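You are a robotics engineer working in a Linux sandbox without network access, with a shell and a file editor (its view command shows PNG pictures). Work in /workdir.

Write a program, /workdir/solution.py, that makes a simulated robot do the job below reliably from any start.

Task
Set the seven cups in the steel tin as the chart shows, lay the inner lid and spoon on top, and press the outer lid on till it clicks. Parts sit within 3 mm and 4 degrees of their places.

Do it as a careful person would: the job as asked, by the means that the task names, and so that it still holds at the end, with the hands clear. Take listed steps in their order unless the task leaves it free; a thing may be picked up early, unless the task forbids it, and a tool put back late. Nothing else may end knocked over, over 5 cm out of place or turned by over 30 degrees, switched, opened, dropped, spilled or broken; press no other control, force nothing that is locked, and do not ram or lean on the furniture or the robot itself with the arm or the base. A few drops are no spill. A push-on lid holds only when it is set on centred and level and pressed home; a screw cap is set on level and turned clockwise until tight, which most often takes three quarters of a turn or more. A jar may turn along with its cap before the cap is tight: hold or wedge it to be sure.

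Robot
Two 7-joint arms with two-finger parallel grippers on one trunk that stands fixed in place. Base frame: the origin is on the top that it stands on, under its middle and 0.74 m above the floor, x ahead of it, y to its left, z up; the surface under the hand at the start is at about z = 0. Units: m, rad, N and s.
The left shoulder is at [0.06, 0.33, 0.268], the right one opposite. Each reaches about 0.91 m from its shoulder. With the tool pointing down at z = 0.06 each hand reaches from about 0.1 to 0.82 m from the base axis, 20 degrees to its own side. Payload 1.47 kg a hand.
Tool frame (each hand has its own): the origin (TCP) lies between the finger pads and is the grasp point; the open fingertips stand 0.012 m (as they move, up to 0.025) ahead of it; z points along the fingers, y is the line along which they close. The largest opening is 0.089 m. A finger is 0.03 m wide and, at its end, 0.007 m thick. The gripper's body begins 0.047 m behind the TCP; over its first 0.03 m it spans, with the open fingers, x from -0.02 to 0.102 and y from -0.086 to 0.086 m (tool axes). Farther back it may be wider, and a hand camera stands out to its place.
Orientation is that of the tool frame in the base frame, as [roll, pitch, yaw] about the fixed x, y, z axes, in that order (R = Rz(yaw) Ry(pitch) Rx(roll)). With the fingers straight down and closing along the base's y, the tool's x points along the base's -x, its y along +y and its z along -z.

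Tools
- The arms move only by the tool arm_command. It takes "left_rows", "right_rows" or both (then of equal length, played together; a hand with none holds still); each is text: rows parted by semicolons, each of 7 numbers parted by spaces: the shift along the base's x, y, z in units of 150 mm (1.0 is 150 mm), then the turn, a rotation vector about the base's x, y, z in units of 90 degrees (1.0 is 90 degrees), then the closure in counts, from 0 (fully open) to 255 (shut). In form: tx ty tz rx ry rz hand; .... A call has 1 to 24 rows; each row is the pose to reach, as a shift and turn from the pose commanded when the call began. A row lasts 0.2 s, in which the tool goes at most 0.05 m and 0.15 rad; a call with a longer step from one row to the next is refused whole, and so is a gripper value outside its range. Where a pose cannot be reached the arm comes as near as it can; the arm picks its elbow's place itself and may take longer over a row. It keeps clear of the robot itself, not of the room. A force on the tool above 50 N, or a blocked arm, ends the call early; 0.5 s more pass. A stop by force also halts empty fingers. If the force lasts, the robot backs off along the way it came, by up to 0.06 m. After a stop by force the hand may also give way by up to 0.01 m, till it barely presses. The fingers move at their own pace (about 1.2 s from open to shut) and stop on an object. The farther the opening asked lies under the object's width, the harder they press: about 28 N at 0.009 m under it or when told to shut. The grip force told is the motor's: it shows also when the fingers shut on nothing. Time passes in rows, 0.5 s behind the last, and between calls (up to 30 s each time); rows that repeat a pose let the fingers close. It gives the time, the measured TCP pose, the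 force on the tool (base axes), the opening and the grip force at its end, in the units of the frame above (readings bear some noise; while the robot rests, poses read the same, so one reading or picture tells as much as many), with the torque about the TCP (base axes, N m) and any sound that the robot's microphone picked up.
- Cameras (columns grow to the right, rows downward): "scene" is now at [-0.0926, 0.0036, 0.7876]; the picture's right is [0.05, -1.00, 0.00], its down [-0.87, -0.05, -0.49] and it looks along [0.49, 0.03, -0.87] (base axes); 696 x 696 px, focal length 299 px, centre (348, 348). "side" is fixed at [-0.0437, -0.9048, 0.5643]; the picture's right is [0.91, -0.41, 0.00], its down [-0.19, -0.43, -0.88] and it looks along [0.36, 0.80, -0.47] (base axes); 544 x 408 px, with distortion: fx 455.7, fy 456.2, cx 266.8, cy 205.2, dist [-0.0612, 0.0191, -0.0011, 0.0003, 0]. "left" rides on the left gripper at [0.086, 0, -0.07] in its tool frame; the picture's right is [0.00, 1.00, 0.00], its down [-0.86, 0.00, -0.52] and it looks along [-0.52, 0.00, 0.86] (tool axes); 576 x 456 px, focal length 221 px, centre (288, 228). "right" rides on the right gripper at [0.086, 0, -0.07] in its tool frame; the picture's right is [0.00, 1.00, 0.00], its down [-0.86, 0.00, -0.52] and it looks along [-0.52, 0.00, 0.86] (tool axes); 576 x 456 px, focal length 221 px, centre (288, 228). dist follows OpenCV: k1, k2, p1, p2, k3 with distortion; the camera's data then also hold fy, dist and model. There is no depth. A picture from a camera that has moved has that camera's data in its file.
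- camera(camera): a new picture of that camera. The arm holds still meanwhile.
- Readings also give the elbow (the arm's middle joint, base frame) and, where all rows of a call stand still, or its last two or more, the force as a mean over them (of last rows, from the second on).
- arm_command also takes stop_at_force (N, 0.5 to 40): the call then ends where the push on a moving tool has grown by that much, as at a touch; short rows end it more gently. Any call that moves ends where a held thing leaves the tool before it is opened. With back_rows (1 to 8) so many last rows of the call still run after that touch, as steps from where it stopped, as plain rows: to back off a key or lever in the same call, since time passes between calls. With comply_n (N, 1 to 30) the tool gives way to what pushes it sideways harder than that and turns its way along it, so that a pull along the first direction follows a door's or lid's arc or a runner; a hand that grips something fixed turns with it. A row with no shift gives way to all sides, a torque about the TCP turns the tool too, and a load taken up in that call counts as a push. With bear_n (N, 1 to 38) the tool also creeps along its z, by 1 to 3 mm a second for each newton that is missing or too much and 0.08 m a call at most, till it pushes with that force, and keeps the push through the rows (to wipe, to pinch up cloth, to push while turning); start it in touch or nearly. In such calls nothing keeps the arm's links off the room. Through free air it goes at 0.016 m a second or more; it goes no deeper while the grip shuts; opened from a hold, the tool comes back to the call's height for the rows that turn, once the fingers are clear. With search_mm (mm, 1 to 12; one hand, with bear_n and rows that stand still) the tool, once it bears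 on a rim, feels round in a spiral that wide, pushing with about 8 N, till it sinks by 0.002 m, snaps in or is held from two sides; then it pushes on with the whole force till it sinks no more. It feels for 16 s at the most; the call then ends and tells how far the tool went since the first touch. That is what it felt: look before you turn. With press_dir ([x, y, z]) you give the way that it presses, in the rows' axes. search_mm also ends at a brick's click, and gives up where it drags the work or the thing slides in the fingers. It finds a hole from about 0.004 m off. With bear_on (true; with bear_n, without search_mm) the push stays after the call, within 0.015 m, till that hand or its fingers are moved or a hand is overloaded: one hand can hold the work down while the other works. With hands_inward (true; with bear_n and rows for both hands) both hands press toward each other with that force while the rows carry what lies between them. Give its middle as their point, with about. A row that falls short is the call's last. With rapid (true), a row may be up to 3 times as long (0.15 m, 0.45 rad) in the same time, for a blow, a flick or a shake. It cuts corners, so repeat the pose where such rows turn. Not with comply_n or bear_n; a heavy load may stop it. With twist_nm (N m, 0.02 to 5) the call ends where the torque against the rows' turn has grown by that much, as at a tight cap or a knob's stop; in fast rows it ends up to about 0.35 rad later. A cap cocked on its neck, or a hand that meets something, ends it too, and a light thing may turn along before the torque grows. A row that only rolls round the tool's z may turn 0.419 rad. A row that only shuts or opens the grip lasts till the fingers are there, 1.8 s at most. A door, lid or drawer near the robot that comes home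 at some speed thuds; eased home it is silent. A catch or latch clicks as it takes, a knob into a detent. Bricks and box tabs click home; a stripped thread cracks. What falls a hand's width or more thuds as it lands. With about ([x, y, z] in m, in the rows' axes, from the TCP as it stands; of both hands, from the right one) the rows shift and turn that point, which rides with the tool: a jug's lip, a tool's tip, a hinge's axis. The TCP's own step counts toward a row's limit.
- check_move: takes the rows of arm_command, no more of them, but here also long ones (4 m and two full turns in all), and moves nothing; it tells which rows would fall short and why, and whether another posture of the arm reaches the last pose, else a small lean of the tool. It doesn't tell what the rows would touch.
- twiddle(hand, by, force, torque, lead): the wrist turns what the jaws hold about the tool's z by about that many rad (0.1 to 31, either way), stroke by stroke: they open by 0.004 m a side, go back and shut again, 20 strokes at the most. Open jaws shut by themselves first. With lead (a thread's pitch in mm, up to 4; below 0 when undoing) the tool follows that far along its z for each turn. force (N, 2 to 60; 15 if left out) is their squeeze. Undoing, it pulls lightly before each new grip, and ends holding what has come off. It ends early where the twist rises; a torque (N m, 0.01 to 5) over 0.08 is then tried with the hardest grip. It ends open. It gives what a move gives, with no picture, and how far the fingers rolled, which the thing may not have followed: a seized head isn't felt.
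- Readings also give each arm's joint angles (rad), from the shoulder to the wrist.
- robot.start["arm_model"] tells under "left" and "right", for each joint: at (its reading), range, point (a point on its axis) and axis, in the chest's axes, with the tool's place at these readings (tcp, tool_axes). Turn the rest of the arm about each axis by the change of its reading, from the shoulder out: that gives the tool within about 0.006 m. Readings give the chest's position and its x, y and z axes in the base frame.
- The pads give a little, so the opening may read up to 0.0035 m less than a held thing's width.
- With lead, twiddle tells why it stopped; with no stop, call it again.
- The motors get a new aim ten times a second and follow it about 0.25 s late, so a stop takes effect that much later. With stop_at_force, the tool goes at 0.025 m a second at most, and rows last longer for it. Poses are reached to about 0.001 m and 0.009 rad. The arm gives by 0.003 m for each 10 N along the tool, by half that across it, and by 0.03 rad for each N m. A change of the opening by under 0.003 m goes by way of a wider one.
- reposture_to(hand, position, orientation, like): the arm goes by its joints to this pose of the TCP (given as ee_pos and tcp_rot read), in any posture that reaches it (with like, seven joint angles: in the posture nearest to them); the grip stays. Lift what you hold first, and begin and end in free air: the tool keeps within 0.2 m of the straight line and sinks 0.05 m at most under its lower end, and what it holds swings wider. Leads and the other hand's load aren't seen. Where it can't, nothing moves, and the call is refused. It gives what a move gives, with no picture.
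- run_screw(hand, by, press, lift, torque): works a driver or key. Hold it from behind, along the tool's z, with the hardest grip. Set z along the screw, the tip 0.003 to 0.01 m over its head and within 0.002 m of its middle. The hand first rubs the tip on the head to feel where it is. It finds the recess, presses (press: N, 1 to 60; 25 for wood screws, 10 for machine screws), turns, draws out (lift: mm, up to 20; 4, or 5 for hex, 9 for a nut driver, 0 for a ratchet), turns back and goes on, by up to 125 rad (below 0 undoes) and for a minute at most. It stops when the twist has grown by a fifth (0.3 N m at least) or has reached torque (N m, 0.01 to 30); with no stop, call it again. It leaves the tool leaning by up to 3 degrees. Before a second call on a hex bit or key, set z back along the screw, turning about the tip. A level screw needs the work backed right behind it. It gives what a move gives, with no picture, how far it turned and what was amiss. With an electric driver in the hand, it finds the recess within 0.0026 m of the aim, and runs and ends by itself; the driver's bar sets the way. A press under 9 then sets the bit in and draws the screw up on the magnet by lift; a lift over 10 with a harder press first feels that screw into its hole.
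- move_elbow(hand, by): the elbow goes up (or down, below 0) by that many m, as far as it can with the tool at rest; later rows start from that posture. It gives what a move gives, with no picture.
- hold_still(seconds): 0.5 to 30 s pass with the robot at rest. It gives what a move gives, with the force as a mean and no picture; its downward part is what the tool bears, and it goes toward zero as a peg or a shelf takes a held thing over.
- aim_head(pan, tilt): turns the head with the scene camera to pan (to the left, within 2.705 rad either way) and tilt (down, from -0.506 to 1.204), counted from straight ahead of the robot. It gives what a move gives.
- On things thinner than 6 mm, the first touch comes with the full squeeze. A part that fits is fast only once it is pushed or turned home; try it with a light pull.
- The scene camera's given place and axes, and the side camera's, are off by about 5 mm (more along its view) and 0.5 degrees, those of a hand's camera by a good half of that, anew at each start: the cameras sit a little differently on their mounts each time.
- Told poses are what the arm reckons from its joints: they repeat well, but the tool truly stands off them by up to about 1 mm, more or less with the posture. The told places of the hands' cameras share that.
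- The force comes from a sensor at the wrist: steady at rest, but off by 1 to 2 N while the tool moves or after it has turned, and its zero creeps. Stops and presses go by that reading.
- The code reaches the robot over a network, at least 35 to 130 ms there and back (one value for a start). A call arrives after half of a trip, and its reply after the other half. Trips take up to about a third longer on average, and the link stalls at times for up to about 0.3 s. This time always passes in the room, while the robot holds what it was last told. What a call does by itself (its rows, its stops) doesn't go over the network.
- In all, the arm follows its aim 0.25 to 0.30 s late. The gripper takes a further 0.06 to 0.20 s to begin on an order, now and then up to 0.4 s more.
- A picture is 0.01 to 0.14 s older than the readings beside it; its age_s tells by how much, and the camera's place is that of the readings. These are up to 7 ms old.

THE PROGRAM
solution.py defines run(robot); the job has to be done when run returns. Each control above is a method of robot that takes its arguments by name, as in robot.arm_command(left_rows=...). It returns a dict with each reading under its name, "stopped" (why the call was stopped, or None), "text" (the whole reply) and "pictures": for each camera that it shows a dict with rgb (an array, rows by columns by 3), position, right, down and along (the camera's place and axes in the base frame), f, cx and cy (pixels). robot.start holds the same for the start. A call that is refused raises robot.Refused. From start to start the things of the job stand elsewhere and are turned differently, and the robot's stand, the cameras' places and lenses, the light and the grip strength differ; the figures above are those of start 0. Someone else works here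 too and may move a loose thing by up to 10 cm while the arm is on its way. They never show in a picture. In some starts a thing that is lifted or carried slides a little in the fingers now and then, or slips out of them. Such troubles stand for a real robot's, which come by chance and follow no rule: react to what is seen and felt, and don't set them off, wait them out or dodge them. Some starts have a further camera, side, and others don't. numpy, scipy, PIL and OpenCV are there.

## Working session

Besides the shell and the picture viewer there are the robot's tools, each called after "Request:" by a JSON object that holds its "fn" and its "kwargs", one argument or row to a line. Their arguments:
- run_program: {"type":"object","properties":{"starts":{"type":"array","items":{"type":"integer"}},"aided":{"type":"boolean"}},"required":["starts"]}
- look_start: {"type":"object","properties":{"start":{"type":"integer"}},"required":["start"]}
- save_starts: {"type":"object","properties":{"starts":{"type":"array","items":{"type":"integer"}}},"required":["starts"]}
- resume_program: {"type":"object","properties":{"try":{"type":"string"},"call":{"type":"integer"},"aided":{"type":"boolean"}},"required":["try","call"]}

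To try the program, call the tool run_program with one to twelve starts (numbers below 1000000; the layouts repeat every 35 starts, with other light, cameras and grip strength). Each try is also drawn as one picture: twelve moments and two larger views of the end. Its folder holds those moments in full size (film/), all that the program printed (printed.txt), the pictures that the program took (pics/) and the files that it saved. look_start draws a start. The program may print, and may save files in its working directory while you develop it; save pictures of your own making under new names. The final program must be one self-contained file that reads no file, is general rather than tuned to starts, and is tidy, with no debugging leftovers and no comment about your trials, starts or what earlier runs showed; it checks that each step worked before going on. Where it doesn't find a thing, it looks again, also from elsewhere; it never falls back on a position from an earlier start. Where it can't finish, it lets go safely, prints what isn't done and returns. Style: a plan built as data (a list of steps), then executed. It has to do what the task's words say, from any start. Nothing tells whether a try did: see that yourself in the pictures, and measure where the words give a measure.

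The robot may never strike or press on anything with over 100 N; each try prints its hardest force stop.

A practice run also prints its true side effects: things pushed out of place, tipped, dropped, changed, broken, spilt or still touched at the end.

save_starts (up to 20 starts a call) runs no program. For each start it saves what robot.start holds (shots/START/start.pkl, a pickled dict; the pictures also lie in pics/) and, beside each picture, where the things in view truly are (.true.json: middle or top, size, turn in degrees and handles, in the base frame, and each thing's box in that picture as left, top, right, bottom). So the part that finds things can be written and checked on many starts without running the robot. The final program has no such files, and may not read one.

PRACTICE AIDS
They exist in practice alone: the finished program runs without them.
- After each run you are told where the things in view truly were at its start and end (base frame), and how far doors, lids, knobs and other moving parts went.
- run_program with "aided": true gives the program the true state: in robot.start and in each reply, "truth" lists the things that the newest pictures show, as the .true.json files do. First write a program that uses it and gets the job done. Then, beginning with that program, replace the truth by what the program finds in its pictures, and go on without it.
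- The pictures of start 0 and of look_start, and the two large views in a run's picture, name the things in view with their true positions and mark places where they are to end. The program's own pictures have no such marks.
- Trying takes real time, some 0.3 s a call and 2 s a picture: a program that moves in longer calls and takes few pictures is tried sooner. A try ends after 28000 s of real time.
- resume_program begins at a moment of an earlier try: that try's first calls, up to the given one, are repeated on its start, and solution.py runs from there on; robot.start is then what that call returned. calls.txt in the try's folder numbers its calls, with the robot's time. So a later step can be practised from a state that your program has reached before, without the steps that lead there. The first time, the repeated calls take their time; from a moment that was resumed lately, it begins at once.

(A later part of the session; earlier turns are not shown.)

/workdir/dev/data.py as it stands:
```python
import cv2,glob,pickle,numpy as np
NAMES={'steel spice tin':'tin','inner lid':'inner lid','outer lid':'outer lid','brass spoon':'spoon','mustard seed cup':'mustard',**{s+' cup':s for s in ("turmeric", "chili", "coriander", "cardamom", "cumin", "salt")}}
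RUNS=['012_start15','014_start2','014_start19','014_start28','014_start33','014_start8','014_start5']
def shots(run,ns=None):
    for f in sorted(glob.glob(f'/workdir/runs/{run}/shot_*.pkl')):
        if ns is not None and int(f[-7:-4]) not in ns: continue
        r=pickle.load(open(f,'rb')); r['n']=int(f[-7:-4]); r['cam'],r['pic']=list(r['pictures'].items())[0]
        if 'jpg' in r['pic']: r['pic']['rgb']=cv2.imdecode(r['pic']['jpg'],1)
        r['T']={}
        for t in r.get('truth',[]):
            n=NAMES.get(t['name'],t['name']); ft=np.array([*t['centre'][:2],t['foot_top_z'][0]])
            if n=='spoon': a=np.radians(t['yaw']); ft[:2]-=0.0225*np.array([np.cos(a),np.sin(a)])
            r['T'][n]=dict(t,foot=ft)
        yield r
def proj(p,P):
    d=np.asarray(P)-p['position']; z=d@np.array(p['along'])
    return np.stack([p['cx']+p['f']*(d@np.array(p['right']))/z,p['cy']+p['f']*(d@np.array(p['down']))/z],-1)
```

Request:
{"fn": "run_program", "kwargs": {
  "starts": [264,299,334,369],
  "aided": true
}}

```text
start 264: the program ran to its end; ended at 756 s after 563 calls; force stops 0; side effects: none; picture: runs/052_start264/film.png
truly, at the start (base frame, m): steel spice tin middle [0.333, 0.121, 0.032], turned -136.0 degrees; turmeric cup middle [0.154, -0.114, 0.018], turned -40.0 degrees; chili cup middle [0.02, 0.183, 0.018], turned 44.0 degrees; coriander cup middle [0.286, -0.054, 0.018], turned -137.0 degrees; mustard seed cup middle [0.149, 0.031, 0.018], turned 117.0 degrees; cardamom cup middle [-0.029, -0.226, 0.018], turned 157.0 degrees; cumin cup middle [0.104, -0.21, 0.018], turned -62.0 degrees; salt cup middle [0.017, -0.117, 0.018], turned -6.0 degrees; inner lid middle [0.75, 0.403, 0.01], turned 46.0 degrees; brass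 spoon middle [0.563, 0.149, 0.007], turned 57.0 degrees; outer lid middle [0.472, 0.341, 0.018], turned -102.0 degrees; leaflet middle [0.611, -0.034, 0.133], turned -133.0 degrees; spice chart middle [0.309, -0.346, 0.133], turned -134.0 degrees
truly, at the end (base frame, m): steel spice tin middle [0.334, 0.12, 0.032], turned -136.0 degrees; turmeric cup middle [0.334, 0.12, 0.022], turned -47.0 degrees; chili cup middle [0.376, 0.078, 0.022], turned 109.0 degrees; coriander cup middle [0.318, 0.062, 0.022], turned -113.0 degrees; mustard seed cup middle [0.276, 0.105, 0.022], turned 150.0 degrees; cardamom cup middle [0.291, 0.161, 0.022], turned 144.0 degrees; cumin cup middle [0.349, 0.178, 0.022], turned 140.0 degrees; salt cup middle [0.391, 0.135, 0.022], turned 135.0 degrees; inner lid middle [0.333, 0.12, 0.05], turned 1.0 degrees; brass spoon middle [0.3, 0.154, 0.05], turned -135.0 degrees; outer lid middle [0.334, 0.12, 0.071], turned -140.0 degrees; spice chart middle [0.309, -0.346, 0.133], turned -134.0 degrees

start 299: the program ran to its end; ended at 844 s after 682 calls; force stops 0; side effects: none; picture: runs/052_start299/film.png
truly, at the start (base frame, m): steel spice tin middle [0.333, 0.121, 0.032], turned -136.0 degrees; turmeric cup middle [0.154, -0.114, 0.018], turned -40.0 degrees; chili cup middle [0.02, 0.183, 0.018], turned 44.0 degrees; coriander cup middle [0.286, -0.054, 0.018], turned -137.0 degrees; mustard seed cup middle [0.149, 0.031, 0.018], turned 117.0 degrees; cardamom cup middle [-0.029, -0.226, 0.018], turned 157.0 degrees; cumin cup middle [0.104, -0.21, 0.018], turned -62.0 degrees; salt cup middle [0.017, -0.117, 0.018], turned -6.0 degrees; inner lid middle [0.75, 0.403, 0.01], turned 46.0 degrees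; brass spoon middle [0.563, 0.149, 0.007], turned 57.0 degrees; outer lid middle [0.472, 0.341, 0.018], turned -102.0 degrees; leaflet middle [0.611, -0.034, 0.133], turned -133.0 degrees; spice chart middle [0.309, -0.346, 0.133], turned -134.0 degrees
truly, at the end (base frame, m): steel spice tin middle [0.333, 0.12, 0.032], turned -136.0 degrees; turmeric cup middle [0.334, 0.12, 0.022], turned -17.0 degrees; chili cup middle [0.376, 0.078, 0.022], turned 36.0 degrees; coriander cup middle [0.318, 0.063, 0.022], turned -114.0 degrees; mustard seed cup middle [0.276, 0.104, 0.022], turned 58.0 degrees; cardamom cup middle [0.291, 0.162, 0.022], turned -89.0 degrees; cumin cup middle [0.348, 0.178, 0.022], turned -168.0 degrees; salt cup middle [0.39, 0.136, 0.022], turned 134.0 degrees; inner lid middle [0.334, 0.121, 0.05], turned -9.0 degrees; brass spoon middle [0.299, 0.154, 0.05], turned -134.0 degrees; outer lid middle [0.333, 0.12, 0.071], turned -139.0 degrees; spice chart middle [0.309, -0.346, 0.133], turned -134.0 degrees

start 334: the program ran to its end; ended at 793 s after 663 calls; force stops 0; side effects: none; picture: runs/052_start334/film.png
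truly, at the start (base frame, m): steel spice tin middle [0.333, 0.121, 0.032], turned -136.0 degrees; turmeric cup middle [0.154, -0.114, 0.018], turned -40.0 degrees; chili cup middle [0.02, 0.183, 0.018], turned 44.0 degrees; coriander cup middle [0.286, -0.054, 0.018], turned -137.0 degrees; mustard seed cup middle [0.149, 0.031, 0.018], turned 117.0 degrees; cardamom cup middle [-0.029, -0.226, 0.018], turned 157.0 degrees; cumin cup middle [0.104, -0.21, 0.018], turned -62.0 degrees; salt cup middle [0.017, -0.117, 0.018], turned -6.0 degrees; inner lid middle [0.75, 0.403, 0.01], turned 46.0 degrees; brass spoon middle [0.563, 0.149, 0.007], turned 57.0 degrees; outer lid middle [0.472, 0.341, 0.018], turned -102.0 degrees; leaflet middle [0.611, -0.034, 0.133], turned -133.0 degrees
truly, at the end (base frame, m): steel spice tin middle [0.333, 0.12, 0.032], turned -136.0 degrees; turmeric cup middle [0.333, 0.12, 0.022], turned -3.0 degrees; chili cup middle [0.377, 0.079, 0.022], turned 126.0 degrees; coriander cup middle [0.318, 0.062, 0.022], turned -171.0 degrees; mustard seed cup middle [0.275, 0.104, 0.022], turned 58.0 degrees; cardamom cup middle [0.291, 0.162, 0.022], turned 144.0 degrees; cumin cup middle [0.349, 0.179, 0.022], turned -75.0 degrees; salt cup middle [0.391, 0.136, 0.022], turned -29.0 degrees; inner lid middle [0.334, 0.119, 0.05], turned 4.0 degrees; brass spoon middle [0.299, 0.153, 0.05], turned -134.0 degrees; outer lid middle [0.333, 0.12, 0.071], turned -140.0 degrees; spice chart middle [0.309, -0.346, 0.133], turned -134.0 degrees

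start 369: the program ran to its end; ended at 717 s after 569 calls; force stops 0; side effects: none; picture: runs/052_start369/film.png
truly, at the start (base frame, m): steel spice tin middle [0.333, 0.121, 0.032], turned -136.0 degrees; turmeric cup middle [0.154, -0.114, 0.018], turned -40.0 degrees; chili cup middle [0.02, 0.183, 0.018], turned 44.0 degrees; coriander cup middle [0.286, -0.054, 0.018], turned -137.0 degrees; mustard seed cup middle [0.149, 0.031, 0.018], turned 117.0 degrees; cardamom cup middle [-0.029, -0.226, 0.018], turned 157.0 degrees; cumin cup middle [0.104, -0.21, 0.018], turned -62.0 degrees; salt cup middle [0.017, -0.117, 0.018], turned -6.0 degrees; inner lid middle [0.75, 0.403, 0.01], turned 46.0 degrees; brass spoon middle [0.563, 0.149, 0.007], turned 57.0 degrees; outer lid middle [0.472, 0.341, 0.018], turned -102.0 degrees; leaflet middle [0.611, -0.034, 0.133], turned -133.0 degrees
truly, at the end (base frame, m): steel spice tin middle [0.335, 0.12, 0.032], turned -136.0 degrees; turmeric cup middle [0.335, 0.12, 0.022], turned -48.0 degrees; chili cup middle [0.378, 0.079, 0.022], turned -134.0 degrees; coriander cup middle [0.321, 0.063, 0.022], turned -112.0 degrees; mustard seed cup middle [0.276, 0.103, 0.022], turned -174.0 degrees; cardamom cup middle [0.291, 0.161, 0.022], turned 146.0 degrees; cumin cup middle [0.35, 0.176, 0.022], turned 67.0 degrees; salt cup middle [0.391, 0.137, 0.022], turned 136.0 degrees; inner lid middle [0.336, 0.119, 0.05], turned 4.0 degrees; brass spoon middle [0.3, 0.152, 0.05], turned -133.0 degrees; outer lid middle [0.335, 0.12, 0.071], turned -139.0 degrees; spice chart middle [0.309, -0.346, 0.133], turned -134.0 degrees
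```

```bash
cd /workdir/dev; ./py fin_eval.py 052; python3 brief.py 052 | grep -v "^   {\|real\| survey " | cut -c1-170 | head -70; grep -c STOP ../runs/052*/log.txt
```

```text
052_start369 {'spoon': 2.4} spoon yaw 2.0
4 ['turmeric', 'inner lid', 'outer lid', 'spoon', 'chili', 'salt', 'cumin', 'cardamom', 'mustard', 'coriander']
[0.5  1.32 0.   1.4  1.39 1.26 1.21 1.31 1.28 0.95 1.22]
== 052_start264
286 #36 lay cumin: the cumin has slipped out
366 #47 lay mustard: stopped in row 10 (left hand): the held thing left the tool; the commanded pose is now the measured one
429 #55       no left [  45.  -166.5   14.   -56.     0. ]
   R t0.3 turm0.0 >L t7.1 L t-0.4 chil1.3 >R t7.2 R L t-0.0 cumi0.6 L R t-0.1 must0.6 L t8.5 salt0.9 >R t6.8 R t9.2 card1.0 R t9.1 cori1.1 c.04 c.12 c.03 c.38 c.17 c.14 c
== 052_start299
278 #37   held cumin share 0.8 change [ -0.4  -0.4 -10.8] SLID err (array([-1.7, -0.5, -0.1]), 0)
416 #54 lay cardamom: stopped in row 18 (right hand): the held thing left the tool; the commanded pose is now the measured one
584 #80   held inner lid share 0.52 change [ 3.4 -0.3  4.9] SLID err (array([ 0.8, -0.7,  9. ]), 7)
592 #81   held inner lid share 0.67 change [ 1.9 -0.8 -0.3] SLID err (array([ 3.1, -2.2, -1. ]), 2)
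596 #81 lay inner lid: the inner lid did not go down into its place
667 #93 result inner lid OFF [2.1 2.1] true [1. 1.] 1.0
682 #97 lay inner lid: the inner lid sits askew in the fingers
   L t-0.1 turm1.4 >L t7.0 L t0.1 chil1.3 >R t6.6 R t-0.3 cumi0.6 R t0.4 must1.3 L t8.7 salt0.4 >R >R t7.0 R t8.9 card0.6 R t8.3 cori0.4 c.25 c.23 c.22 c.19 c.32 c.26 c.3
== 052_start334
106 #18 lay turmeric: the turmeric has slipped out
350 #53 lay salt: the salt does not show where it should
388 #58 lay salt: stopped in row 7 (left hand): the held thing left the tool; the commanded pose is now the measured one
410 #63 lay salt: stopped in row 5 (left hand): the held thing left the tool; the commanded pose is now the measured one
447 #69   held salt share 0.99 change [-0.2 -0.   7. ] SLID err (array([-1.5,  0.8, -0.3]), 0)
557 #83 lay coriander: stopped in row 5 (right hand): the held thing left the tool; the commanded pose is now the measured one
592 #88 lay coriander: stopped in row 7 (left hand): the held thing left the tool; the commanded pose is now the measured one
653 #101 lay inner lid: stopped in row 3 (left hand): the held thing left the tool; the commanded pose is now the measured one
   R L t0.1 turm1.0 >L t7.0 L t-0.0 chil0.5 >R t6.8 R t0.3 cumi0.6 R t0.2 must2.0 R L L R t1.9 salt0.9 >R t7.1 R t8.1 card0.9 R L L t8.7 cori1.4 c.13 c.32 c.46 c.23 c.09 
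== 052_start369
283 #37 lay cumin: stopped in row 9 (right hand): the held thing left the tool; the commanded pose is now the measured one
304 #40 lay cumin: the cumin needs another grip where it stands
333 #46   held cumin share 0.61 change [ 0.3 -0.2 -2.8] SLID err (array([-0.7,  0.2,  0.2]), 0)
   R t0.2 turm0.0 >L t7.5 L t0.5 chil1.1 >R t4.7 R L L t0.1 cumi1.4 L t-0.1 must0.9 L t6.9 salt1.4 >R t7.4 R t7.8 card0.1 R t7.6 cori0.2 c.21 c.17 c.48 c.47 c.32 c.23 c.3
../runs/052_start264/log.txt:0
../runs/052_start299/log.txt:0
../runs/052_start334/log.txt:0
../runs/052_start369/log.txt:0
```

```bash
cd /workdir/dev; cat src/*.py > ../solution.py; rm -rf src_053; cp -r src src_053; cp ../solution.py final_053.py; awk 'length>120' ../solution.py | wc -l; wc -l ../solution.py; python3 -m pyflakes ../solution.py 2>&1 | head; diff final_047.py final_053.py; cat score.py
```

```text
0
1598 ../solution.py
python3.13: No module named pyflakes
874,877c874,882
<         """Go to a nearby pose by the joints, into the easy posture."""
<         orientation = Rotation.from_matrix(tool_axes(pose)).as_euler("xyz")
<         self.call(self.robot.reposture_to, hand=hand, position=pose[:3].tolist(),
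<                   orientation=orientation.tolist(), like=easy_posture(hand, pose).tolist())
---
>         """Go to a nearby pose by the joints, into the easy posture. An arm that is stopped goes back."""
>         start = self.pose(hand), self.state[f"{hand}_joint angles"]
>         for goal, joints in ((pose, easy_posture(hand, pose)), start):
>             orientation = Rotation.from_matrix(tool_axes(goal)).as_euler("xyz")
>             self.call(self.robot.reposture_to, hand=hand, position=goal[:3].tolist(),
>                       orientation=orientation.tolist(), like=[float(angle) for angle in joints])
>             if not self.state["stopped"]:
>                 return
>         raise Setback(self.state["stopped"])
904a910,911
> INBOARD = {"left": (0.3, -0.9, 0.33), "right": (0.3, 0.9, 0.33)}
> SWING = 0.29            # how far from its place a hand may get while the arm untwists
948a956
>         """Move the hand out of the way; the arm is untwisted where its swing cannot reach the wall."""
951c959,965
<         if not any(self.visit(hand, (*place, 0, 0)) for place in PARKING[hand]):
---
>         wall = self.table.stands[0]
>         places = [(*place, 0, 0) for place in PARKING[hand]]
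>         roomy = [place for place in (*places, (*INBOARD[hand], 0, 0))
>                  if (wall.foot - from_polar(hand, place)[:2]) @ unit(wall.back) > SWING]
>         if any(self.visit(hand, place) for place in roomy):
>             self.rig.untwist(hand, self.rig.pose(hand))
>         if not any(self.visit(hand, place) for place in places):
953d966
<         self.rig.untwist(hand, self.rig.pose(hand))
import sys,numpy as np
# start | tin | turmeric chili coriander mustard cardamom cumin salt | inner | spoon | outer | spoon yaw   (mm)
names='turmeric chili coriander mustard cardamom cumin salt inner spoon outer'.split()
for l in sys.stdin:
    if not l.strip(): continue
    w=l.split(); v=np.array(w[1:],float); up=np.radians(v[23]) if len(v)>23 else 0
    u=lambda a:np.array([np.cos(a+up),np.sin(a+up)])
    want=[np.zeros(2),*[59.5*u(-k*np.pi/3) for k in range(6)],np.zeros(2),-48.5*u(0),np.zeros(2)]
    e=np.linalg.norm(v[2:22].reshape(10,2)-v[:2]-want,axis=1)
    print(w[0],'worst %.1f mm (%s)'%(np.nanmax(e),names[np.nanargmax(e)]),'spoon turn off',v[22]+90-np.degrees(up))
```

Request:
{"fn": "run_program", "kwargs": {
  "starts": [1036,1037,1038,1039,1040,1041,1042,1043,1044,1045,1046,1047]
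}}

```text
start 1036: the program ran to its end; ended at 927 s after 730 calls; force stops 0; side effects: none; picture: runs/053_start1036/film.png
truly, at the start (base frame, m): steel spice tin middle [0.214, -0.066, 0.032], turned 2.0 degrees; turmeric cup middle [0.435, -0.192, 0.018], turned 77.0 degrees; chili cup middle [0.286, -0.475, 0.018], turned -118.0 degrees; coriander cup middle [0.262, -0.223, 0.018], turned -70.0 degrees; mustard seed cup middle [0.35, -0.226, 0.018], turned -93.0 degrees; cardamom cup middle [0.298, -0.348, 0.018], turned -60.0 degrees; cumin cup middle [0.157, -0.243, 0.018], turned 131.0 degrees; salt cup middle [0.181, -0.367, 0.018], turned 125.0 degrees; inner lid middle [0.373, 0.411, 0.01], turned -174.0 degrees; brass spoon middle [0.413, -0.095, 0.007], turned -141.0 degrees; outer lid middle [0.222, 0.173, 0.018], turned -78.0 degrees; leaflet middle [0.603, 0.062, 0.133], turned -91.0 degrees; spice chart middle [0.56, -0.412, 0.133], turned -101.0 degrees
truly, at the end (base frame, m): steel spice tin middle [0.214, -0.066, 0.032], turned 2.0 degrees; turmeric cup middle [0.214, -0.067, 0.022], turned 100.0 degrees; chili cup middle [0.274, -0.066, 0.022], turned -88.0 degrees; coriander cup middle [0.244, -0.117, 0.022], turned -12.0 degrees; mustard seed cup middle [0.185, -0.117, 0.022], turned -55.0 degrees; cardamom cup middle [0.154, -0.066, 0.022], turned -63.0 degrees; cumin cup middle [0.185, -0.014, 0.022], turned -147.0 degrees; salt cup middle [0.244, -0.015, 0.022], turned -147.0 degrees; inner lid middle [0.215, -0.066, 0.05], turned 104.0 degrees; brass spoon middle [0.166, -0.066, 0.05], turned -90.0 degrees; outer lid middle [0.231, 0.062, 0.055], turned -50.0 degrees
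lay salt: stopped in row 5 (right hand): the held thing left the tool; the commanded pose is now the measured one
lay inner lid: the inner lid sits askew in the fingers
close outer lid: stopped in row 8 (right hand): the held thing left the tool; the commanded pose is now the measured one
Not done: close outer lid

start 1037: the program ran to its end; ended at 605 s after 462 calls; force stops 0; side effects: none; picture: runs/053_start1037/film.png
truly, at the start (base frame, m): steel spice tin middle [0.221, -0.116, 0.032], turned -93.0 degrees; turmeric cup middle [0.312, -0.381, 0.018], turned -89.0 degrees; chili cup middle [0.413, -0.143, 0.018], turned -175.0 degrees; coriander cup middle [0.391, 0.008, 0.018], turned 61.0 degrees; mustard seed cup middle [0.185, -0.307, 0.018], turned 41.0 degrees; cardamom cup middle [0.352, -0.493, 0.018], turned 51.0 degrees; cumin cup middle [0.375, -0.245, 0.018], turned -82.0 degrees; salt cup middle [0.184, -0.477, 0.018], turned -28.0 degrees; inner lid middle [0.247, 0.372, 0.01], turned -101.0 degrees; brass spoon middle [0.375, 0.168, 0.007], turned 34.0 degrees; outer lid middle [0.215, 0.133, 0.018], turned -86.0 degrees; leaflet middle [0.569, 0.005, 0.133], turned -90.0 degrees; steelware carton middle [0.58, 0.395, 0.08], turned -88.0 degrees; spice chart middle [0.534, -0.395, 0.133], turned -90.0 degrees; green panel middle [0.34, -1.029, 0.064], turned -90.0 degrees; orange panel middle [0.23, -1.029, 0.064], turned -90.0 degrees
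truly, at the end (base frame, m): steel spice tin middle [0.221, -0.116, 0.032], turned -93.0 degrees; turmeric cup middle [0.221, -0.116, 0.022], turned -21.0 degrees; chili cup middle [0.282, -0.116, 0.022], turned 148.0 degrees; coriander cup middle [0.251, -0.167, 0.022], turned 136.0 degrees; mustard seed cup middle [0.191, -0.167, 0.022], turned 112.0 degrees; cardamom cup middle [0.162, -0.116, 0.022], turned 81.0 degrees; cumin cup middle [0.192, -0.062, 0.022], turned 8.0 degrees; salt cup middle [0.251, -0.064, 0.022], turned 123.0 degrees; inner lid middle [0.222, -0.116, 0.05], turned -176.0 degrees; brass spoon middle [0.173, -0.116, 0.05], turned -90.0 degrees; outer lid middle [0.221, -0.116, 0.071], turned -101.0 degrees

start 1038: the program ran to its end; ended at 427 s after 310 calls; force stops 0; side effects: none; picture: runs/053_start1038/film.png
truly, at the start (base frame, m): steel spice tin middle [0.292, 0.051, 0.032], turned -90.0 degrees; turmeric cup middle [0.098, -0.163, 0.018], turned -20.0 degrees; chili cup middle [0.365, -0.222, 0.018], turned 103.0 degrees; coriander cup middle [0.218, -0.132, 0.018], turned -99.0 degrees; mustard seed cup middle [0.329, -0.132, 0.018], turned -120.0 degrees; cardamom cup middle [0.437, -0.337, 0.018], turned -156.0 degrees; cumin cup middle [0.449, 0.017, 0.018], turned -130.0 degrees; salt cup middle [0.265, -0.253, 0.018], turned -12.0 degrees; inner lid middle [0.221, 0.537, 0.01], turned -161.0 degrees; brass spoon middle [0.417, 0.373, 0.007], turned -38.0 degrees; outer lid middle [0.242, 0.287, 0.018], turned -14.0 degrees; leaflet middle [0.614, 0.157, 0.133], turned -89.0 degrees; steelware carton middle [0.63, 0.545, 0.08], turned -88.0 degrees; spice chart middle [0.612, -0.286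, 0.133], turned -90.0 degrees
truly, at the end (base frame, m): steel spice tin middle [0.292, 0.051, 0.032], turned -90.0 degrees; turmeric cup middle [0.279, 0.1, 0.032], turned 11.0 degrees; chili cup middle [0.365, -0.222, 0.018], turned 103.0 degrees; coriander cup middle [0.218, -0.132, 0.018], turned -99.0 degrees; mustard seed cup middle [0.329, -0.132, 0.018], turned -120.0 degrees; cardamom cup middle [0.437, -0.337, 0.018], turned -156.0 degrees; cumin cup middle [0.449, 0.017, 0.018], turned -130.0 degrees; salt cup middle [0.265, -0.253, 0.018], turned -12.0 degrees; inner lid middle [0.221, 0.537, 0.01], turned -161.0 degrees; brass spoon middle [0.417, 0.373, 0.007], turned -38.0 degrees; outer lid middle [0.242, 0.287, 0.018], turned -14.0 degrees
lay turmeric: stopped in row 14 (right hand): the held thing left the tool; the commanded pose is now the measured one
Not done: lay turmeric, lay chili, lay cumin, lay mustard, lay salt, lay cardamom, lay coriander, tidy tin, lay inner lid, lay spoon, close outer lid

start 1039: the program ran to its end; ended at 630 s after 516 calls; force stops 0; side effects: none; picture: runs/053_start1039/film.png
truly, at the start (base frame, m): steel spice tin middle [0.237, -0.073, 0.032], turned 115.0 degrees; turmeric cup middle [0.345, -0.474, 0.018], turned -179.0 degrees; chili cup middle [0.201, -0.404, 0.018], turned -134.0 degrees; coriander cup middle [0.197, -0.269, 0.018], turned -92.0 degrees; mustard seed cup middle [0.447, -0.022, 0.018], turned -164.0 degrees; cardamom cup middle [0.424, -0.246, 0.018], turned 109.0 degrees; cumin cup middle [0.388, -0.357, 0.018], turned 2.0 degrees; salt cup middle [0.287, -0.278, 0.018], turned -55.0 degrees; inner lid middle [0.342, 0.437, 0.01], turned -139.0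 degrees; brass spoon middle [0.44, 0.164, 0.007], turned 5.0 degrees; outer lid middle [0.286, 0.194, 0.018], turned -178.0 degrees; leaflet middle [0.609, 0.055, 0.133], turned -90.0 degrees; spice chart middle [0.609, -0.327, 0.133], turned -91.0 degrees; steelware carton middle [0.63, 0.445, 0.08], turned -88.0 degrees
truly, at the end (base frame, m): steel spice tin middle [0.237, -0.073, 0.032], turned 115.0 degrees; turmeric cup middle [0.236, -0.074, 0.022], turned -100.0 degrees; chili cup middle [0.297, -0.073, 0.022], turned -117.0 degrees; coriander cup middle [0.267, -0.125, 0.022], turned -127.0 degrees; mustard seed cup middle [0.207, -0.124, 0.022], turned -150.0 degrees; cardamom cup middle [0.177, -0.074, 0.022], turned 96.0 degrees; cumin cup middle [0.208, -0.022, 0.022], turned 129.0 degrees; salt cup middle [0.266, -0.022, 0.022], turned -9.0 degrees; inner lid middle [0.237, -0.073, 0.05], turned 134.0 degrees; brass spoon middle [0.188, -0.073, 0.05], turned -90.0 degrees; outer lid middle [0.237, -0.073, 0.071], turned 145.0 degrees
lay turmeric: the turmeric did not go down into its place
lay chili: stopped in row 5 (right hand): the held thing left the tool; the commanded pose is now the measured one
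lay chili: the chili has slipped out
lay mustard: the mustard has slipped out
lay coriander: the fingers did not close on the coriander

start 1040: the program ran to its end; ended at 626 s after 511 calls; force stops 0; side effects: none; picture: runs/053_start1040/film.png
truly, at the start (base frame, m): steel spice tin middle [0.353, -0.085, 0.032], turned 20.0 degrees; turmeric cup middle [0.39, -0.261, 0.018], turned 146.0 degrees; chili cup middle [0.333, -0.362, 0.018], turned 149.0 degrees; coriander cup middle [0.179, -0.171, 0.018], turned 83.0 degrees; mustard seed cup middle [0.137, -0.051, 0.018], turned -94.0 degrees; cardamom cup middle [0.121, -0.444, 0.018], turned 137.0 degrees; cumin cup middle [0.18, -0.262, 0.018], turned -143.0 degrees; salt cup middle [0.355, -0.468, 0.018], turned -40.0 degrees; inner lid middle [0.311, 0.424, 0.01], turned 76.0 degrees; brass spoon middle [0.468, 0.157, 0.007], turned -68.0 degrees; outer lid middle [0.27, 0.181, 0.018], turned -91.0 degrees; leaflet middle [0.61, 0.059, 0.133], turned -91.0 degrees; spice chart middle [0.609, -0.325, 0.133], turned -90.0 degrees; steelware carton middle [0.63, 0.445, 0.08], turned -88.0 degrees
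truly, at the end (base frame, m): steel spice tin middle [0.354, -0.085, 0.032], turned 20.0 degrees; turmeric cup middle [0.354, -0.085, 0.022], turned 137.0 degrees; chili cup middle [0.414, -0.084, 0.022], turned 156.0 degrees; coriander cup middle [0.383, -0.137, 0.022], turned -178.0 degrees; mustard seed cup middle [0.324, -0.136, 0.022], turned -142.0 degrees; cardamom cup middle [0.294, -0.085, 0.022], turned -155.0 degrees; cumin cup middle [0.325, -0.033, 0.022], turned 15.0 degrees; salt cup middle [0.383, -0.035, 0.022], turned 49.0 degrees; inner lid middle [0.355, -0.085, 0.05], turned 9.0 degrees; brass spoon middle [0.306, -0.084, 0.05], turned -90.0 degrees; outer lid middle [0.354, -0.085, 0.071], turned -106.0 degrees
lay mustard: stopped in row 5 (right hand): the held thing left the tool; the commanded pose is now the measured one

start 1041: the program ran to its end; ended at 688 s after 526 calls; force stops 0; side effects: none; picture: runs/053_start1041/film.png
truly, at the start (base frame, m): steel spice tin middle [0.228, -0.014, 0.032], turned 6.0 degrees; turmeric cup middle [0.447, 0.013, 0.018], turned 1.0 degrees; chili cup middle [0.398, -0.142, 0.018], turned -62.0 degrees; coriander cup middle [0.451, -0.253, 0.018], turned 22.0 degrees; mustard seed cup middle [0.232, -0.426, 0.018], turned -157.0 degrees; cardamom cup middle [0.23, -0.223, 0.018], turned -29.0 degrees; cumin cup middle [0.327, -0.245, 0.018], turned -92.0 degrees; salt cup middle [0.365, -0.466, 0.018], turned -77.0 degrees; inner lid middle [0.401, 0.494, 0.01], turned -95.0 degrees; brass spoon middle [0.447, 0.266, 0.007], turned -92.0 degrees; outer lid middle [0.26, 0.237, 0.018], turned 66.0 degrees; leaflet middle [0.604, 0.115, 0.133], turned -94.0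 degrees; spice chart middle [0.602, -0.34, 0.133], turned -90.0 degrees
truly, at the end (base frame, m): steel spice tin middle [0.228, -0.014, 0.032], turned 6.0 degrees; turmeric cup middle [0.228, -0.014, 0.022], turned -23.0 degrees; chili cup middle [0.287, -0.014, 0.022], turned -9.0 degrees; coriander cup middle [0.259, -0.065, 0.022], turned 95.0 degrees; mustard seed cup middle [0.199, -0.066, 0.022], turned -57.0 degrees; cardamom cup middle [0.169, -0.014, 0.022], turned -35.0 degrees; cumin cup middle [0.199, 0.038, 0.022], turned -85.0 degrees; salt cup middle [0.258, 0.038, 0.022], turned 6.0 degrees; inner lid middle [0.229, -0.015, 0.05], turned 175.0 degrees; brass spoon middle [0.18, -0.015, 0.05], turned -89.0 degrees; outer lid middle [0.228, -0.014, 0.071], turned 104.0 degrees

start 1042: the program ran to its end; ended at 640 s after 485 calls; force stops 0; side effects: none; picture: runs/053_start1042/film.png
truly, at the start (base frame, m): steel spice tin middle [0.243, 0.067, 0.032], turned 180.0 degrees; turmeric cup middle [0.423, -0.145, 0.018], turned -133.0 degrees; chili cup middle [0.34, -0.258, 0.018], turned -77.0 degrees; coriander cup middle [0.157, -0.119, 0.018], turned -29.0 degrees; mustard seed cup middle [0.442, -0.014, 0.018], turned -94.0 degrees; cardamom cup middle [0.217, -0.355, 0.018], turned 95.0 degrees; cumin cup middle [0.446, -0.28, 0.018], turned -58.0 degrees; salt cup middle [0.297, -0.148, 0.018], turned -20.0 degrees; inner lid middle [0.323, 0.535, 0.01], turned 119.0 degrees; brass spoon middle [0.438, 0.089, 0.007], turned 159.0 degrees; outer lid middle [0.342, 0.284, 0.018], turned -83.0 degrees; spice chart middle [0.61, -0.229, 0.133], turned -91.0 degrees; leaflet middle [0.609, 0.155, 0.133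], turned -90.0 degrees
truly, at the end (base frame, m): steel spice tin middle [0.243, 0.066, 0.032], turned 180.0 degrees; turmeric cup middle [0.244, 0.067, 0.022], turned -96.0 degrees; chili cup middle [0.302, 0.066, 0.022], turned -91.0 degrees; coriander cup middle [0.273, 0.015, 0.022], turned -105.0 degrees; mustard seed cup middle [0.213, 0.015, 0.022], turned -73.0 degrees; cardamom cup middle [0.183, 0.066, 0.022], turned 111.0 degrees; cumin cup middle [0.213, 0.119, 0.022], turned -156.0 degrees; salt cup middle [0.274, 0.118, 0.022], turned 0.0 degrees; inner lid middle [0.244, 0.066, 0.05], turned 29.0 degrees; brass spoon middle [0.195, 0.067, 0.05], turned -90.0 degrees; outer lid middle [0.243, 0.066, 0.071], turned -128.0 degrees
lay coriander: the right hand fell short

start 1043: the program ran to its end; ended at 1331 s after 974 calls; force stops 0; side effects: none; picture: runs/053_start1043/film.png
truly, at the start (base frame, m): steel spice tin middle [0.14, -0.153, 0.032], turned -89.0 degrees; turmeric cup middle [0.325, -0.217, 0.018], turned -157.0 degrees; chili cup middle [0.424, -0.55, 0.018], turned -52.0 degrees; coriander cup middle [0.426, -0.453, 0.018], turned 75.0 degrees; mustard seed cup middle [0.209, -0.304, 0.018], turned -115.0 degrees; cardamom cup middle [0.335, -0.316, 0.018], turned -157.0 degrees; cumin cup middle [0.249, -0.408, 0.018], turned 70.0 degrees; salt cup middle [0.229, -0.56, 0.018], turned -91.0 degrees; inner lid middle [0.296, 0.34, 0.01], turned -171.0 degrees; brass spoon middle [0.45, 0.168, 0.007], turned 88.0 degrees; outer lid middle [0.213, 0.086, 0.018], turned -64.0 degrees; leaflet middle [0.599, -0.026, 0.133], turned -86.0 degrees; spice chart middle [0.603, -0.441, 0.133], turned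 -91.0 degrees
truly, at the end (base frame, m): steel spice tin middle [0.14, -0.153, 0.032], turned -89.0 degrees; turmeric cup middle [0.139, -0.153, 0.022], turned -159.0 degrees; chili cup middle [0.199, -0.153, 0.022], turned -10.0 degrees; coriander cup middle [0.17, -0.204, 0.022], turned 128.0 degrees; mustard seed cup middle [0.11, -0.206, 0.022], turned 109.0 degrees; cardamom cup middle [0.081, -0.154, 0.022], turned -59.0 degrees; cumin cup middle [0.109, -0.101, 0.022], turned 47.0 degrees; salt cup middle [0.169, -0.102, 0.022], turned 21.0 degrees; inner lid middle [0.141, -0.154, 0.05], turned 137.0 degrees; brass spoon middle [0.314, -0.196, 0.007], turned -118.0 degrees; outer lid middle [0.213, 0.086, 0.018], turned -64.0 degrees
lay turmeric: the turmeric does not show where it should
lay cardamom: the cardamom needs another grip where it stands
lay cardamom: the cardamom has slipped out
lay cardamom: stopped in row 3 (left hand): the held thing left the tool; the commanded pose is now the measured one
lay spoon: the spoon needs another grip where it stands
lay spoon: stopped in row 18 (left hand): the held thing left the tool; the commanded pose is now the measured one
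lay spoon: the spoon does not show where it should
lay spoon: the right hand fell short
lay spoon: the spoon does not show where it should
lay spoon: the spoon does not show where it should
lay spoon: the spoon does not show where it should
Not done: lay spoon, close outer lid

start 1044: the program ran to its end; ended at 791 s after 575 calls; force stops 0; side effects: none; picture: runs/053_start1044/film.png
truly, at the start (base frame, m): steel spice tin middle [0.255, 0.071, 0.032], turned -99.0 degrees; turmeric cup middle [0.215, -0.336, 0.018], turned 76.0 degrees; chili cup middle [0.164, -0.124, 0.018], turned 105.0 degrees; coriander cup middle [0.309, -0.118, 0.018], turned 113.0 degrees; mustard seed cup middle [0.44, -0.076, 0.018], turned -43.0 degrees; cardamom cup middle [0.129, -0.22, 0.018], turned -4.0 degrees; cumin cup middle [0.421, -0.223, 0.018], turned 41.0 degrees; salt cup middle [0.291, -0.225, 0.018], turned 69.0 degrees; inner lid middle [0.402, 0.582, 0.01], turned 52.0 degrees; brass spoon middle [0.455, 0.177, 0.007], turned 79.0 degrees; outer lid middle [0.274, 0.326, 0.018], turned -79.0 degrees; steelware carton middle [0.63, 0.545, 0.08], turned -88.0 degrees; leaflet middle [0.613, 0.167, 0.133], turned -89.0 degrees; spice chart middle [0.609, -0.225, 0.133], turned -90.0 degrees
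truly, at the end (base frame, m): steel spice tin middle [0.255, 0.071, 0.032], turned -99.0 degrees; turmeric cup middle [0.255, 0.071, 0.022], turned 129.0 degrees; chili cup middle [0.315, 0.071, 0.022], turned 90.0 degrees; coriander cup middle [0.285, 0.019, 0.022], turned -164.0 degrees; mustard seed cup middle [0.225, 0.019, 0.022], turned -117.0 degrees; cardamom cup middle [0.196, 0.07, 0.022], turned -149.0 degrees; cumin cup middle [0.227, 0.121, 0.022], turned 39.0 degrees; salt cup middle [0.284, 0.122, 0.022], turned 34.0 degrees; inner lid middle [0.256, 0.07, 0.05], turned -38.0 degrees; brass spoon middle [0.207, 0.07, 0.05], turned -90.0 degrees; outer lid middle [0.255, 0.071, 0.071], turned -56.0 degrees
lay cumin: stopped in row 5 (left hand): the held thing left the tool; the commanded pose is now the measured one
lay inner lid: stopped in row 2 (left hand): the held thing left the tool; the commanded pose is now the measured one
lay spoon: the spoon does not show where it should
close outer lid: stopped in row 5 (right hand): the held thing left the tool; the commanded pose is now the measured one

start 1045: the program ran to its end; ended at 618 s after 492 calls; force stops 0; side effects: none; picture: runs/053_start1045/film.png
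truly, at the start (base frame, m): steel spice tin middle [0.305, -0.031, 0.032], turned -88.0 degrees; turmeric cup middle [0.147, -0.454, 0.018], turned 96.0 degrees; chili cup middle [0.257, -0.279, 0.018], turned -145.0 degrees; coriander cup middle [0.113, -0.081, 0.018], turned -49.0 degrees; mustard seed cup middle [0.431, -0.219, 0.018], turned 80.0 degrees; cardamom cup middle [0.084, -0.2, 0.018], turned -80.0 degrees; cumin cup middle [0.342, -0.397, 0.018], turned -33.0 degrees; salt cup middle [0.463, -0.383, 0.018], turned 84.0 degrees; inner lid middle [0.233, 0.421, 0.01], turned -74.0 degrees; brass spoon middle [0.413, 0.331, 0.007], turned 90.0 degrees; outer lid middle [0.307, 0.179, 0.018], turned -89.0 degrees; spice chart middle [0.612, -0.34, 0.133], turned -90.0 degrees; leaflet middle [0.609, 0.055, 0.133], turned -90.0 degrees
truly, at the end (base frame, m): steel spice tin middle [0.305, -0.031, 0.032], turned -88.0 degrees; turmeric cup middle [0.306, -0.032, 0.022], turned -144.0 degrees; chili cup middle [0.365, -0.03, 0.022], turned -155.0 degrees; coriander cup middle [0.335, -0.083, 0.022], turned -27.0 degrees; mustard seed cup middle [0.276, -0.083, 0.022], turned 125.0 degrees; cardamom cup middle [0.245, -0.032, 0.022], turned -170.0 degrees; cumin cup middle [0.275, 0.021, 0.022], turned 102.0 degrees; salt cup middle [0.334, 0.02, 0.022], turned 180.0 degrees; inner lid middle [0.306, -0.032, 0.05], turned -145.0 degrees; brass spoon middle [0.257, -0.032, 0.05], turned -89.0 degrees; outer lid middle [0.305, -0.031, 0.071], turned -113.0 degrees

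start 1046: the program ran to its end; ended at 857 s after 646 calls; force stops 0; side effects: none; picture: runs/053_start1046/film.png
truly, at the start (base frame, m): steel spice tin middle [0.241, -0.085, 0.032], turned -91.0 degrees; turmeric cup middle [0.372, -0.389, 0.018], turned 71.0 degrees; chili cup middle [0.373, -0.568, 0.018], turned -151.0 degrees; coriander cup middle [0.066, -0.182, 0.018], turned -159.0 degrees; mustard seed cup middle [0.233, -0.253, 0.018], turned 0.0 degrees; cardamom cup middle [0.268, -0.371, 0.018], turned -97.0 degrees; cumin cup middle [0.33, -0.239, 0.018], turned -118.0 degrees; salt cup middle [0.177, -0.464, 0.018], turned -12.0 degrees; inner lid middle [0.257, 0.37, 0.01], turned 95.0 degrees; brass spoon middle [0.411, 0.295, 0.007], turned -175.0 degrees; outer lid middle [0.259, 0.135, 0.018], turned -88.0 degrees; leaflet middle [0.536, 0.043, 0.133], turned -96.0 degrees; orange panel middle [0.23, -1.029, 0.064], turned -90.0 degrees
truly, at the end (base frame, m): steel spice tin middle [0.241, -0.084, 0.032], turned -91.0 degrees; turmeric cup middle [0.241, -0.085, 0.022], turned 131.0 degrees; chili cup middle [0.302, -0.084, 0.022], turned -115.0 degrees; coriander cup middle [0.272, -0.136, 0.022], turned -102.0 degrees; mustard seed cup middle [0.211, -0.136, 0.022], turned 98.0 degrees; cardamom cup middle [0.182, -0.084, 0.022], turned -90.0 degrees; cumin cup middle [0.213, -0.031, 0.022], turned 10.0 degrees; salt cup middle [0.271, -0.033, 0.022], turned 102.0 degrees; inner lid middle [0.243, -0.084, 0.05], turned 170.0 degrees; brass spoon middle [0.194, -0.084, 0.05], turned -90.0 degrees; outer lid middle [0.241, -0.084, 0.071], turned -103.0 degrees
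lay spoon: no clear way for the left hand

start 1047: the program ran to its end; ended at 825 s after 596 calls; force stops 0; side effects: none; picture: runs/053_start1047/film.png
truly, at the start (base frame, m): steel spice tin middle [0.3, 0.055, 0.032], turned -90.0 degrees; turmeric cup middle [0.443, -0.39, 0.018], turned 118.0 degrees; chili cup middle [0.37, -0.246, 0.018], turned 3.0 degrees; coriander cup middle [0.244, -0.361, 0.018], turned -68.0 degrees; mustard seed cup middle [0.139, 0.115, 0.018], turned 95.0 degrees; cardamom cup middle [0.348, -0.148, 0.018], turned 23.0 degrees; cumin cup middle [0.165, -0.205, 0.018], turned -129.0 degrees; salt cup middle [0.115, -0.006, 0.018], turned -108.0 degrees; inner lid middle [0.344, 0.536, 0.01], turned 23.0 degrees; brass spoon middle [0.444, 0.039, 0.007], turned -108.0 degrees; outer lid middle [0.307, 0.269, 0.018], turned -87.0 degrees; steelware carton middle [0.63, 0.545, 0.08], turned -88.0 degrees; leaflet middle [0.602, 0.144, 0.133], turned -90.0 degrees; spice chart middle [0.609, -0.225, 0.133], turned -90.0 degrees
truly, at the end (base frame, m): steel spice tin middle [0.3, 0.055, 0.032], turned -90.0 degrees; turmeric cup middle [0.301, 0.055, 0.022], turned -160.0 degrees; chili cup middle [0.36, 0.055, 0.022], turned 63.0 degrees; coriander cup middle [0.331, 0.004, 0.022], turned 22.0 degrees; mustard seed cup middle [0.271, 0.003, 0.022], turned 177.0 degrees; cardamom cup middle [0.241, 0.055, 0.022], turned -9.0 degrees; cumin cup middle [0.271, 0.106, 0.022], turned -99.0 degrees; salt cup middle [0.33, 0.106, 0.022], turned -93.0 degrees; inner lid middle [0.301, 0.055, 0.05], turned -63.0 degrees; brass spoon middle [0.252, 0.055, 0.05], turned -90.0 degrees; outer lid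 middle [0.3, 0.055, 0.071], turned -125.0 degrees
lay chili: stopped in row 5 (right hand): the held thing left the tool; the commanded pose is now the measured one
lay coriander: stopped in row 5 (right hand): the held thing left the tool; the commanded pose is now the measured one
lay coriander: stopped in row 18 (right hand): the held thing left the tool; the commanded pose is now the measured one
lay spoon: the spoon needs another grip where it stands
```

```bash
cd /workdir/dev; cat pics.py; cat mont.py; for s in 1036 1038 1043; do ls ../runs/053_start$s/pics | grep -c png; ls ../runs/053_start$s; done; grep -n "" ../runs/053_start1038/calls.txt | sed -n 60,100p | cut -d: -f2 | tr '\n' ';'
```

```text
import sys,cv2,glob
from mont import mont
run=sys.argv[1]; ims=[]
for n in sys.argv[2:]:
    f=[x for x in glob.glob(f'/workdir/runs/{run}/pics/{int(n):03d}_*.png')][0]
    im=cv2.resize(cv2.imread(f),(576,456)); cv2.putText(im,f.split('/')[-1],(5,18),0,.6,(0,255,255),2); ims.append(im)
mont(ims,'../view/a.png',min(len(ims),3 if len(ims)>4 else 2))
import sys,cv2,numpy as np
def mont(ims,out,cols=3,scale=1):
    ims=[cv2.imread(i) if isinstance(i,str) else i for i in ims]
    h=max(i.shape[0] for i in ims); w=max(i.shape[1] for i in ims)
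    ims=[cv2.copyMakeBorder(i,0,h-i.shape[0],0,w-i.shape[1],0) for i in ims]
    while len(ims)%cols: ims.append(ims[0]*0)
    m=np.vstack([np.hstack(ims[j:j+cols]) for j in range(0,len(ims),cols)])
    if scale!=1: m=cv2.resize(m,None,fx=scale,fy=scale,interpolation=cv2.INTER_CUBIC if scale>1 else cv2.INTER_AREA)
    cv2.imwrite(out,m)
if __name__=='__main__': mont(sys.argv[4:],sys.argv[1],int(sys.argv[2]),float(sys.argv[3]))
155
calls.txt
film
film.png
pics
printed.txt
solution.py
76
calls.txt
film
film.png
pics
printed.txt
solution.py
166
calls.txt
film
film.png
pics
printed.txt
solution.py
60 101.2 s check_move;61 104.3 s arm_command;62 105.4 s hold_still;63 105.5 s camera;64 109.9 s hold_still;65 110.0 s camera;66 112.0 s check_move;67 112.1 s check_move;68 112.2 s check_move;69 112.3 s check_move;70 116.4 s arm_command;71 117.5 s hold_still;72 117.6 s camera;73 119.7 s arm_command;74 120.9 s arm_command;75 122.0 s hold_still;76 122.1 s camera;77 125.4 s arm_command;78 127.4 s arm_command;79 128.7 s arm_command;80 130.4 s arm_command;81 130.5 s check_move;82 134.3 s arm_command;83 135.6 s arm_command;84 136.7 s arm_command;85 137.8 s hold_still;86 137.8 s camera;87 139.5 s hold_still;88 139.6 s camera;89 140.5 s check_move;90 143.0 s arm_command;91 144.1 s hold_still;92 144.2 s camera;93 144.7 s check_move;94 148.0 s arm_command;95 149.1 s hold_still;96 149.2 s camera;97 149.8 s check_move;98 155.2 s arm_command;99 159.1 s arm_command;100 160.9 s reposture_to;
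```

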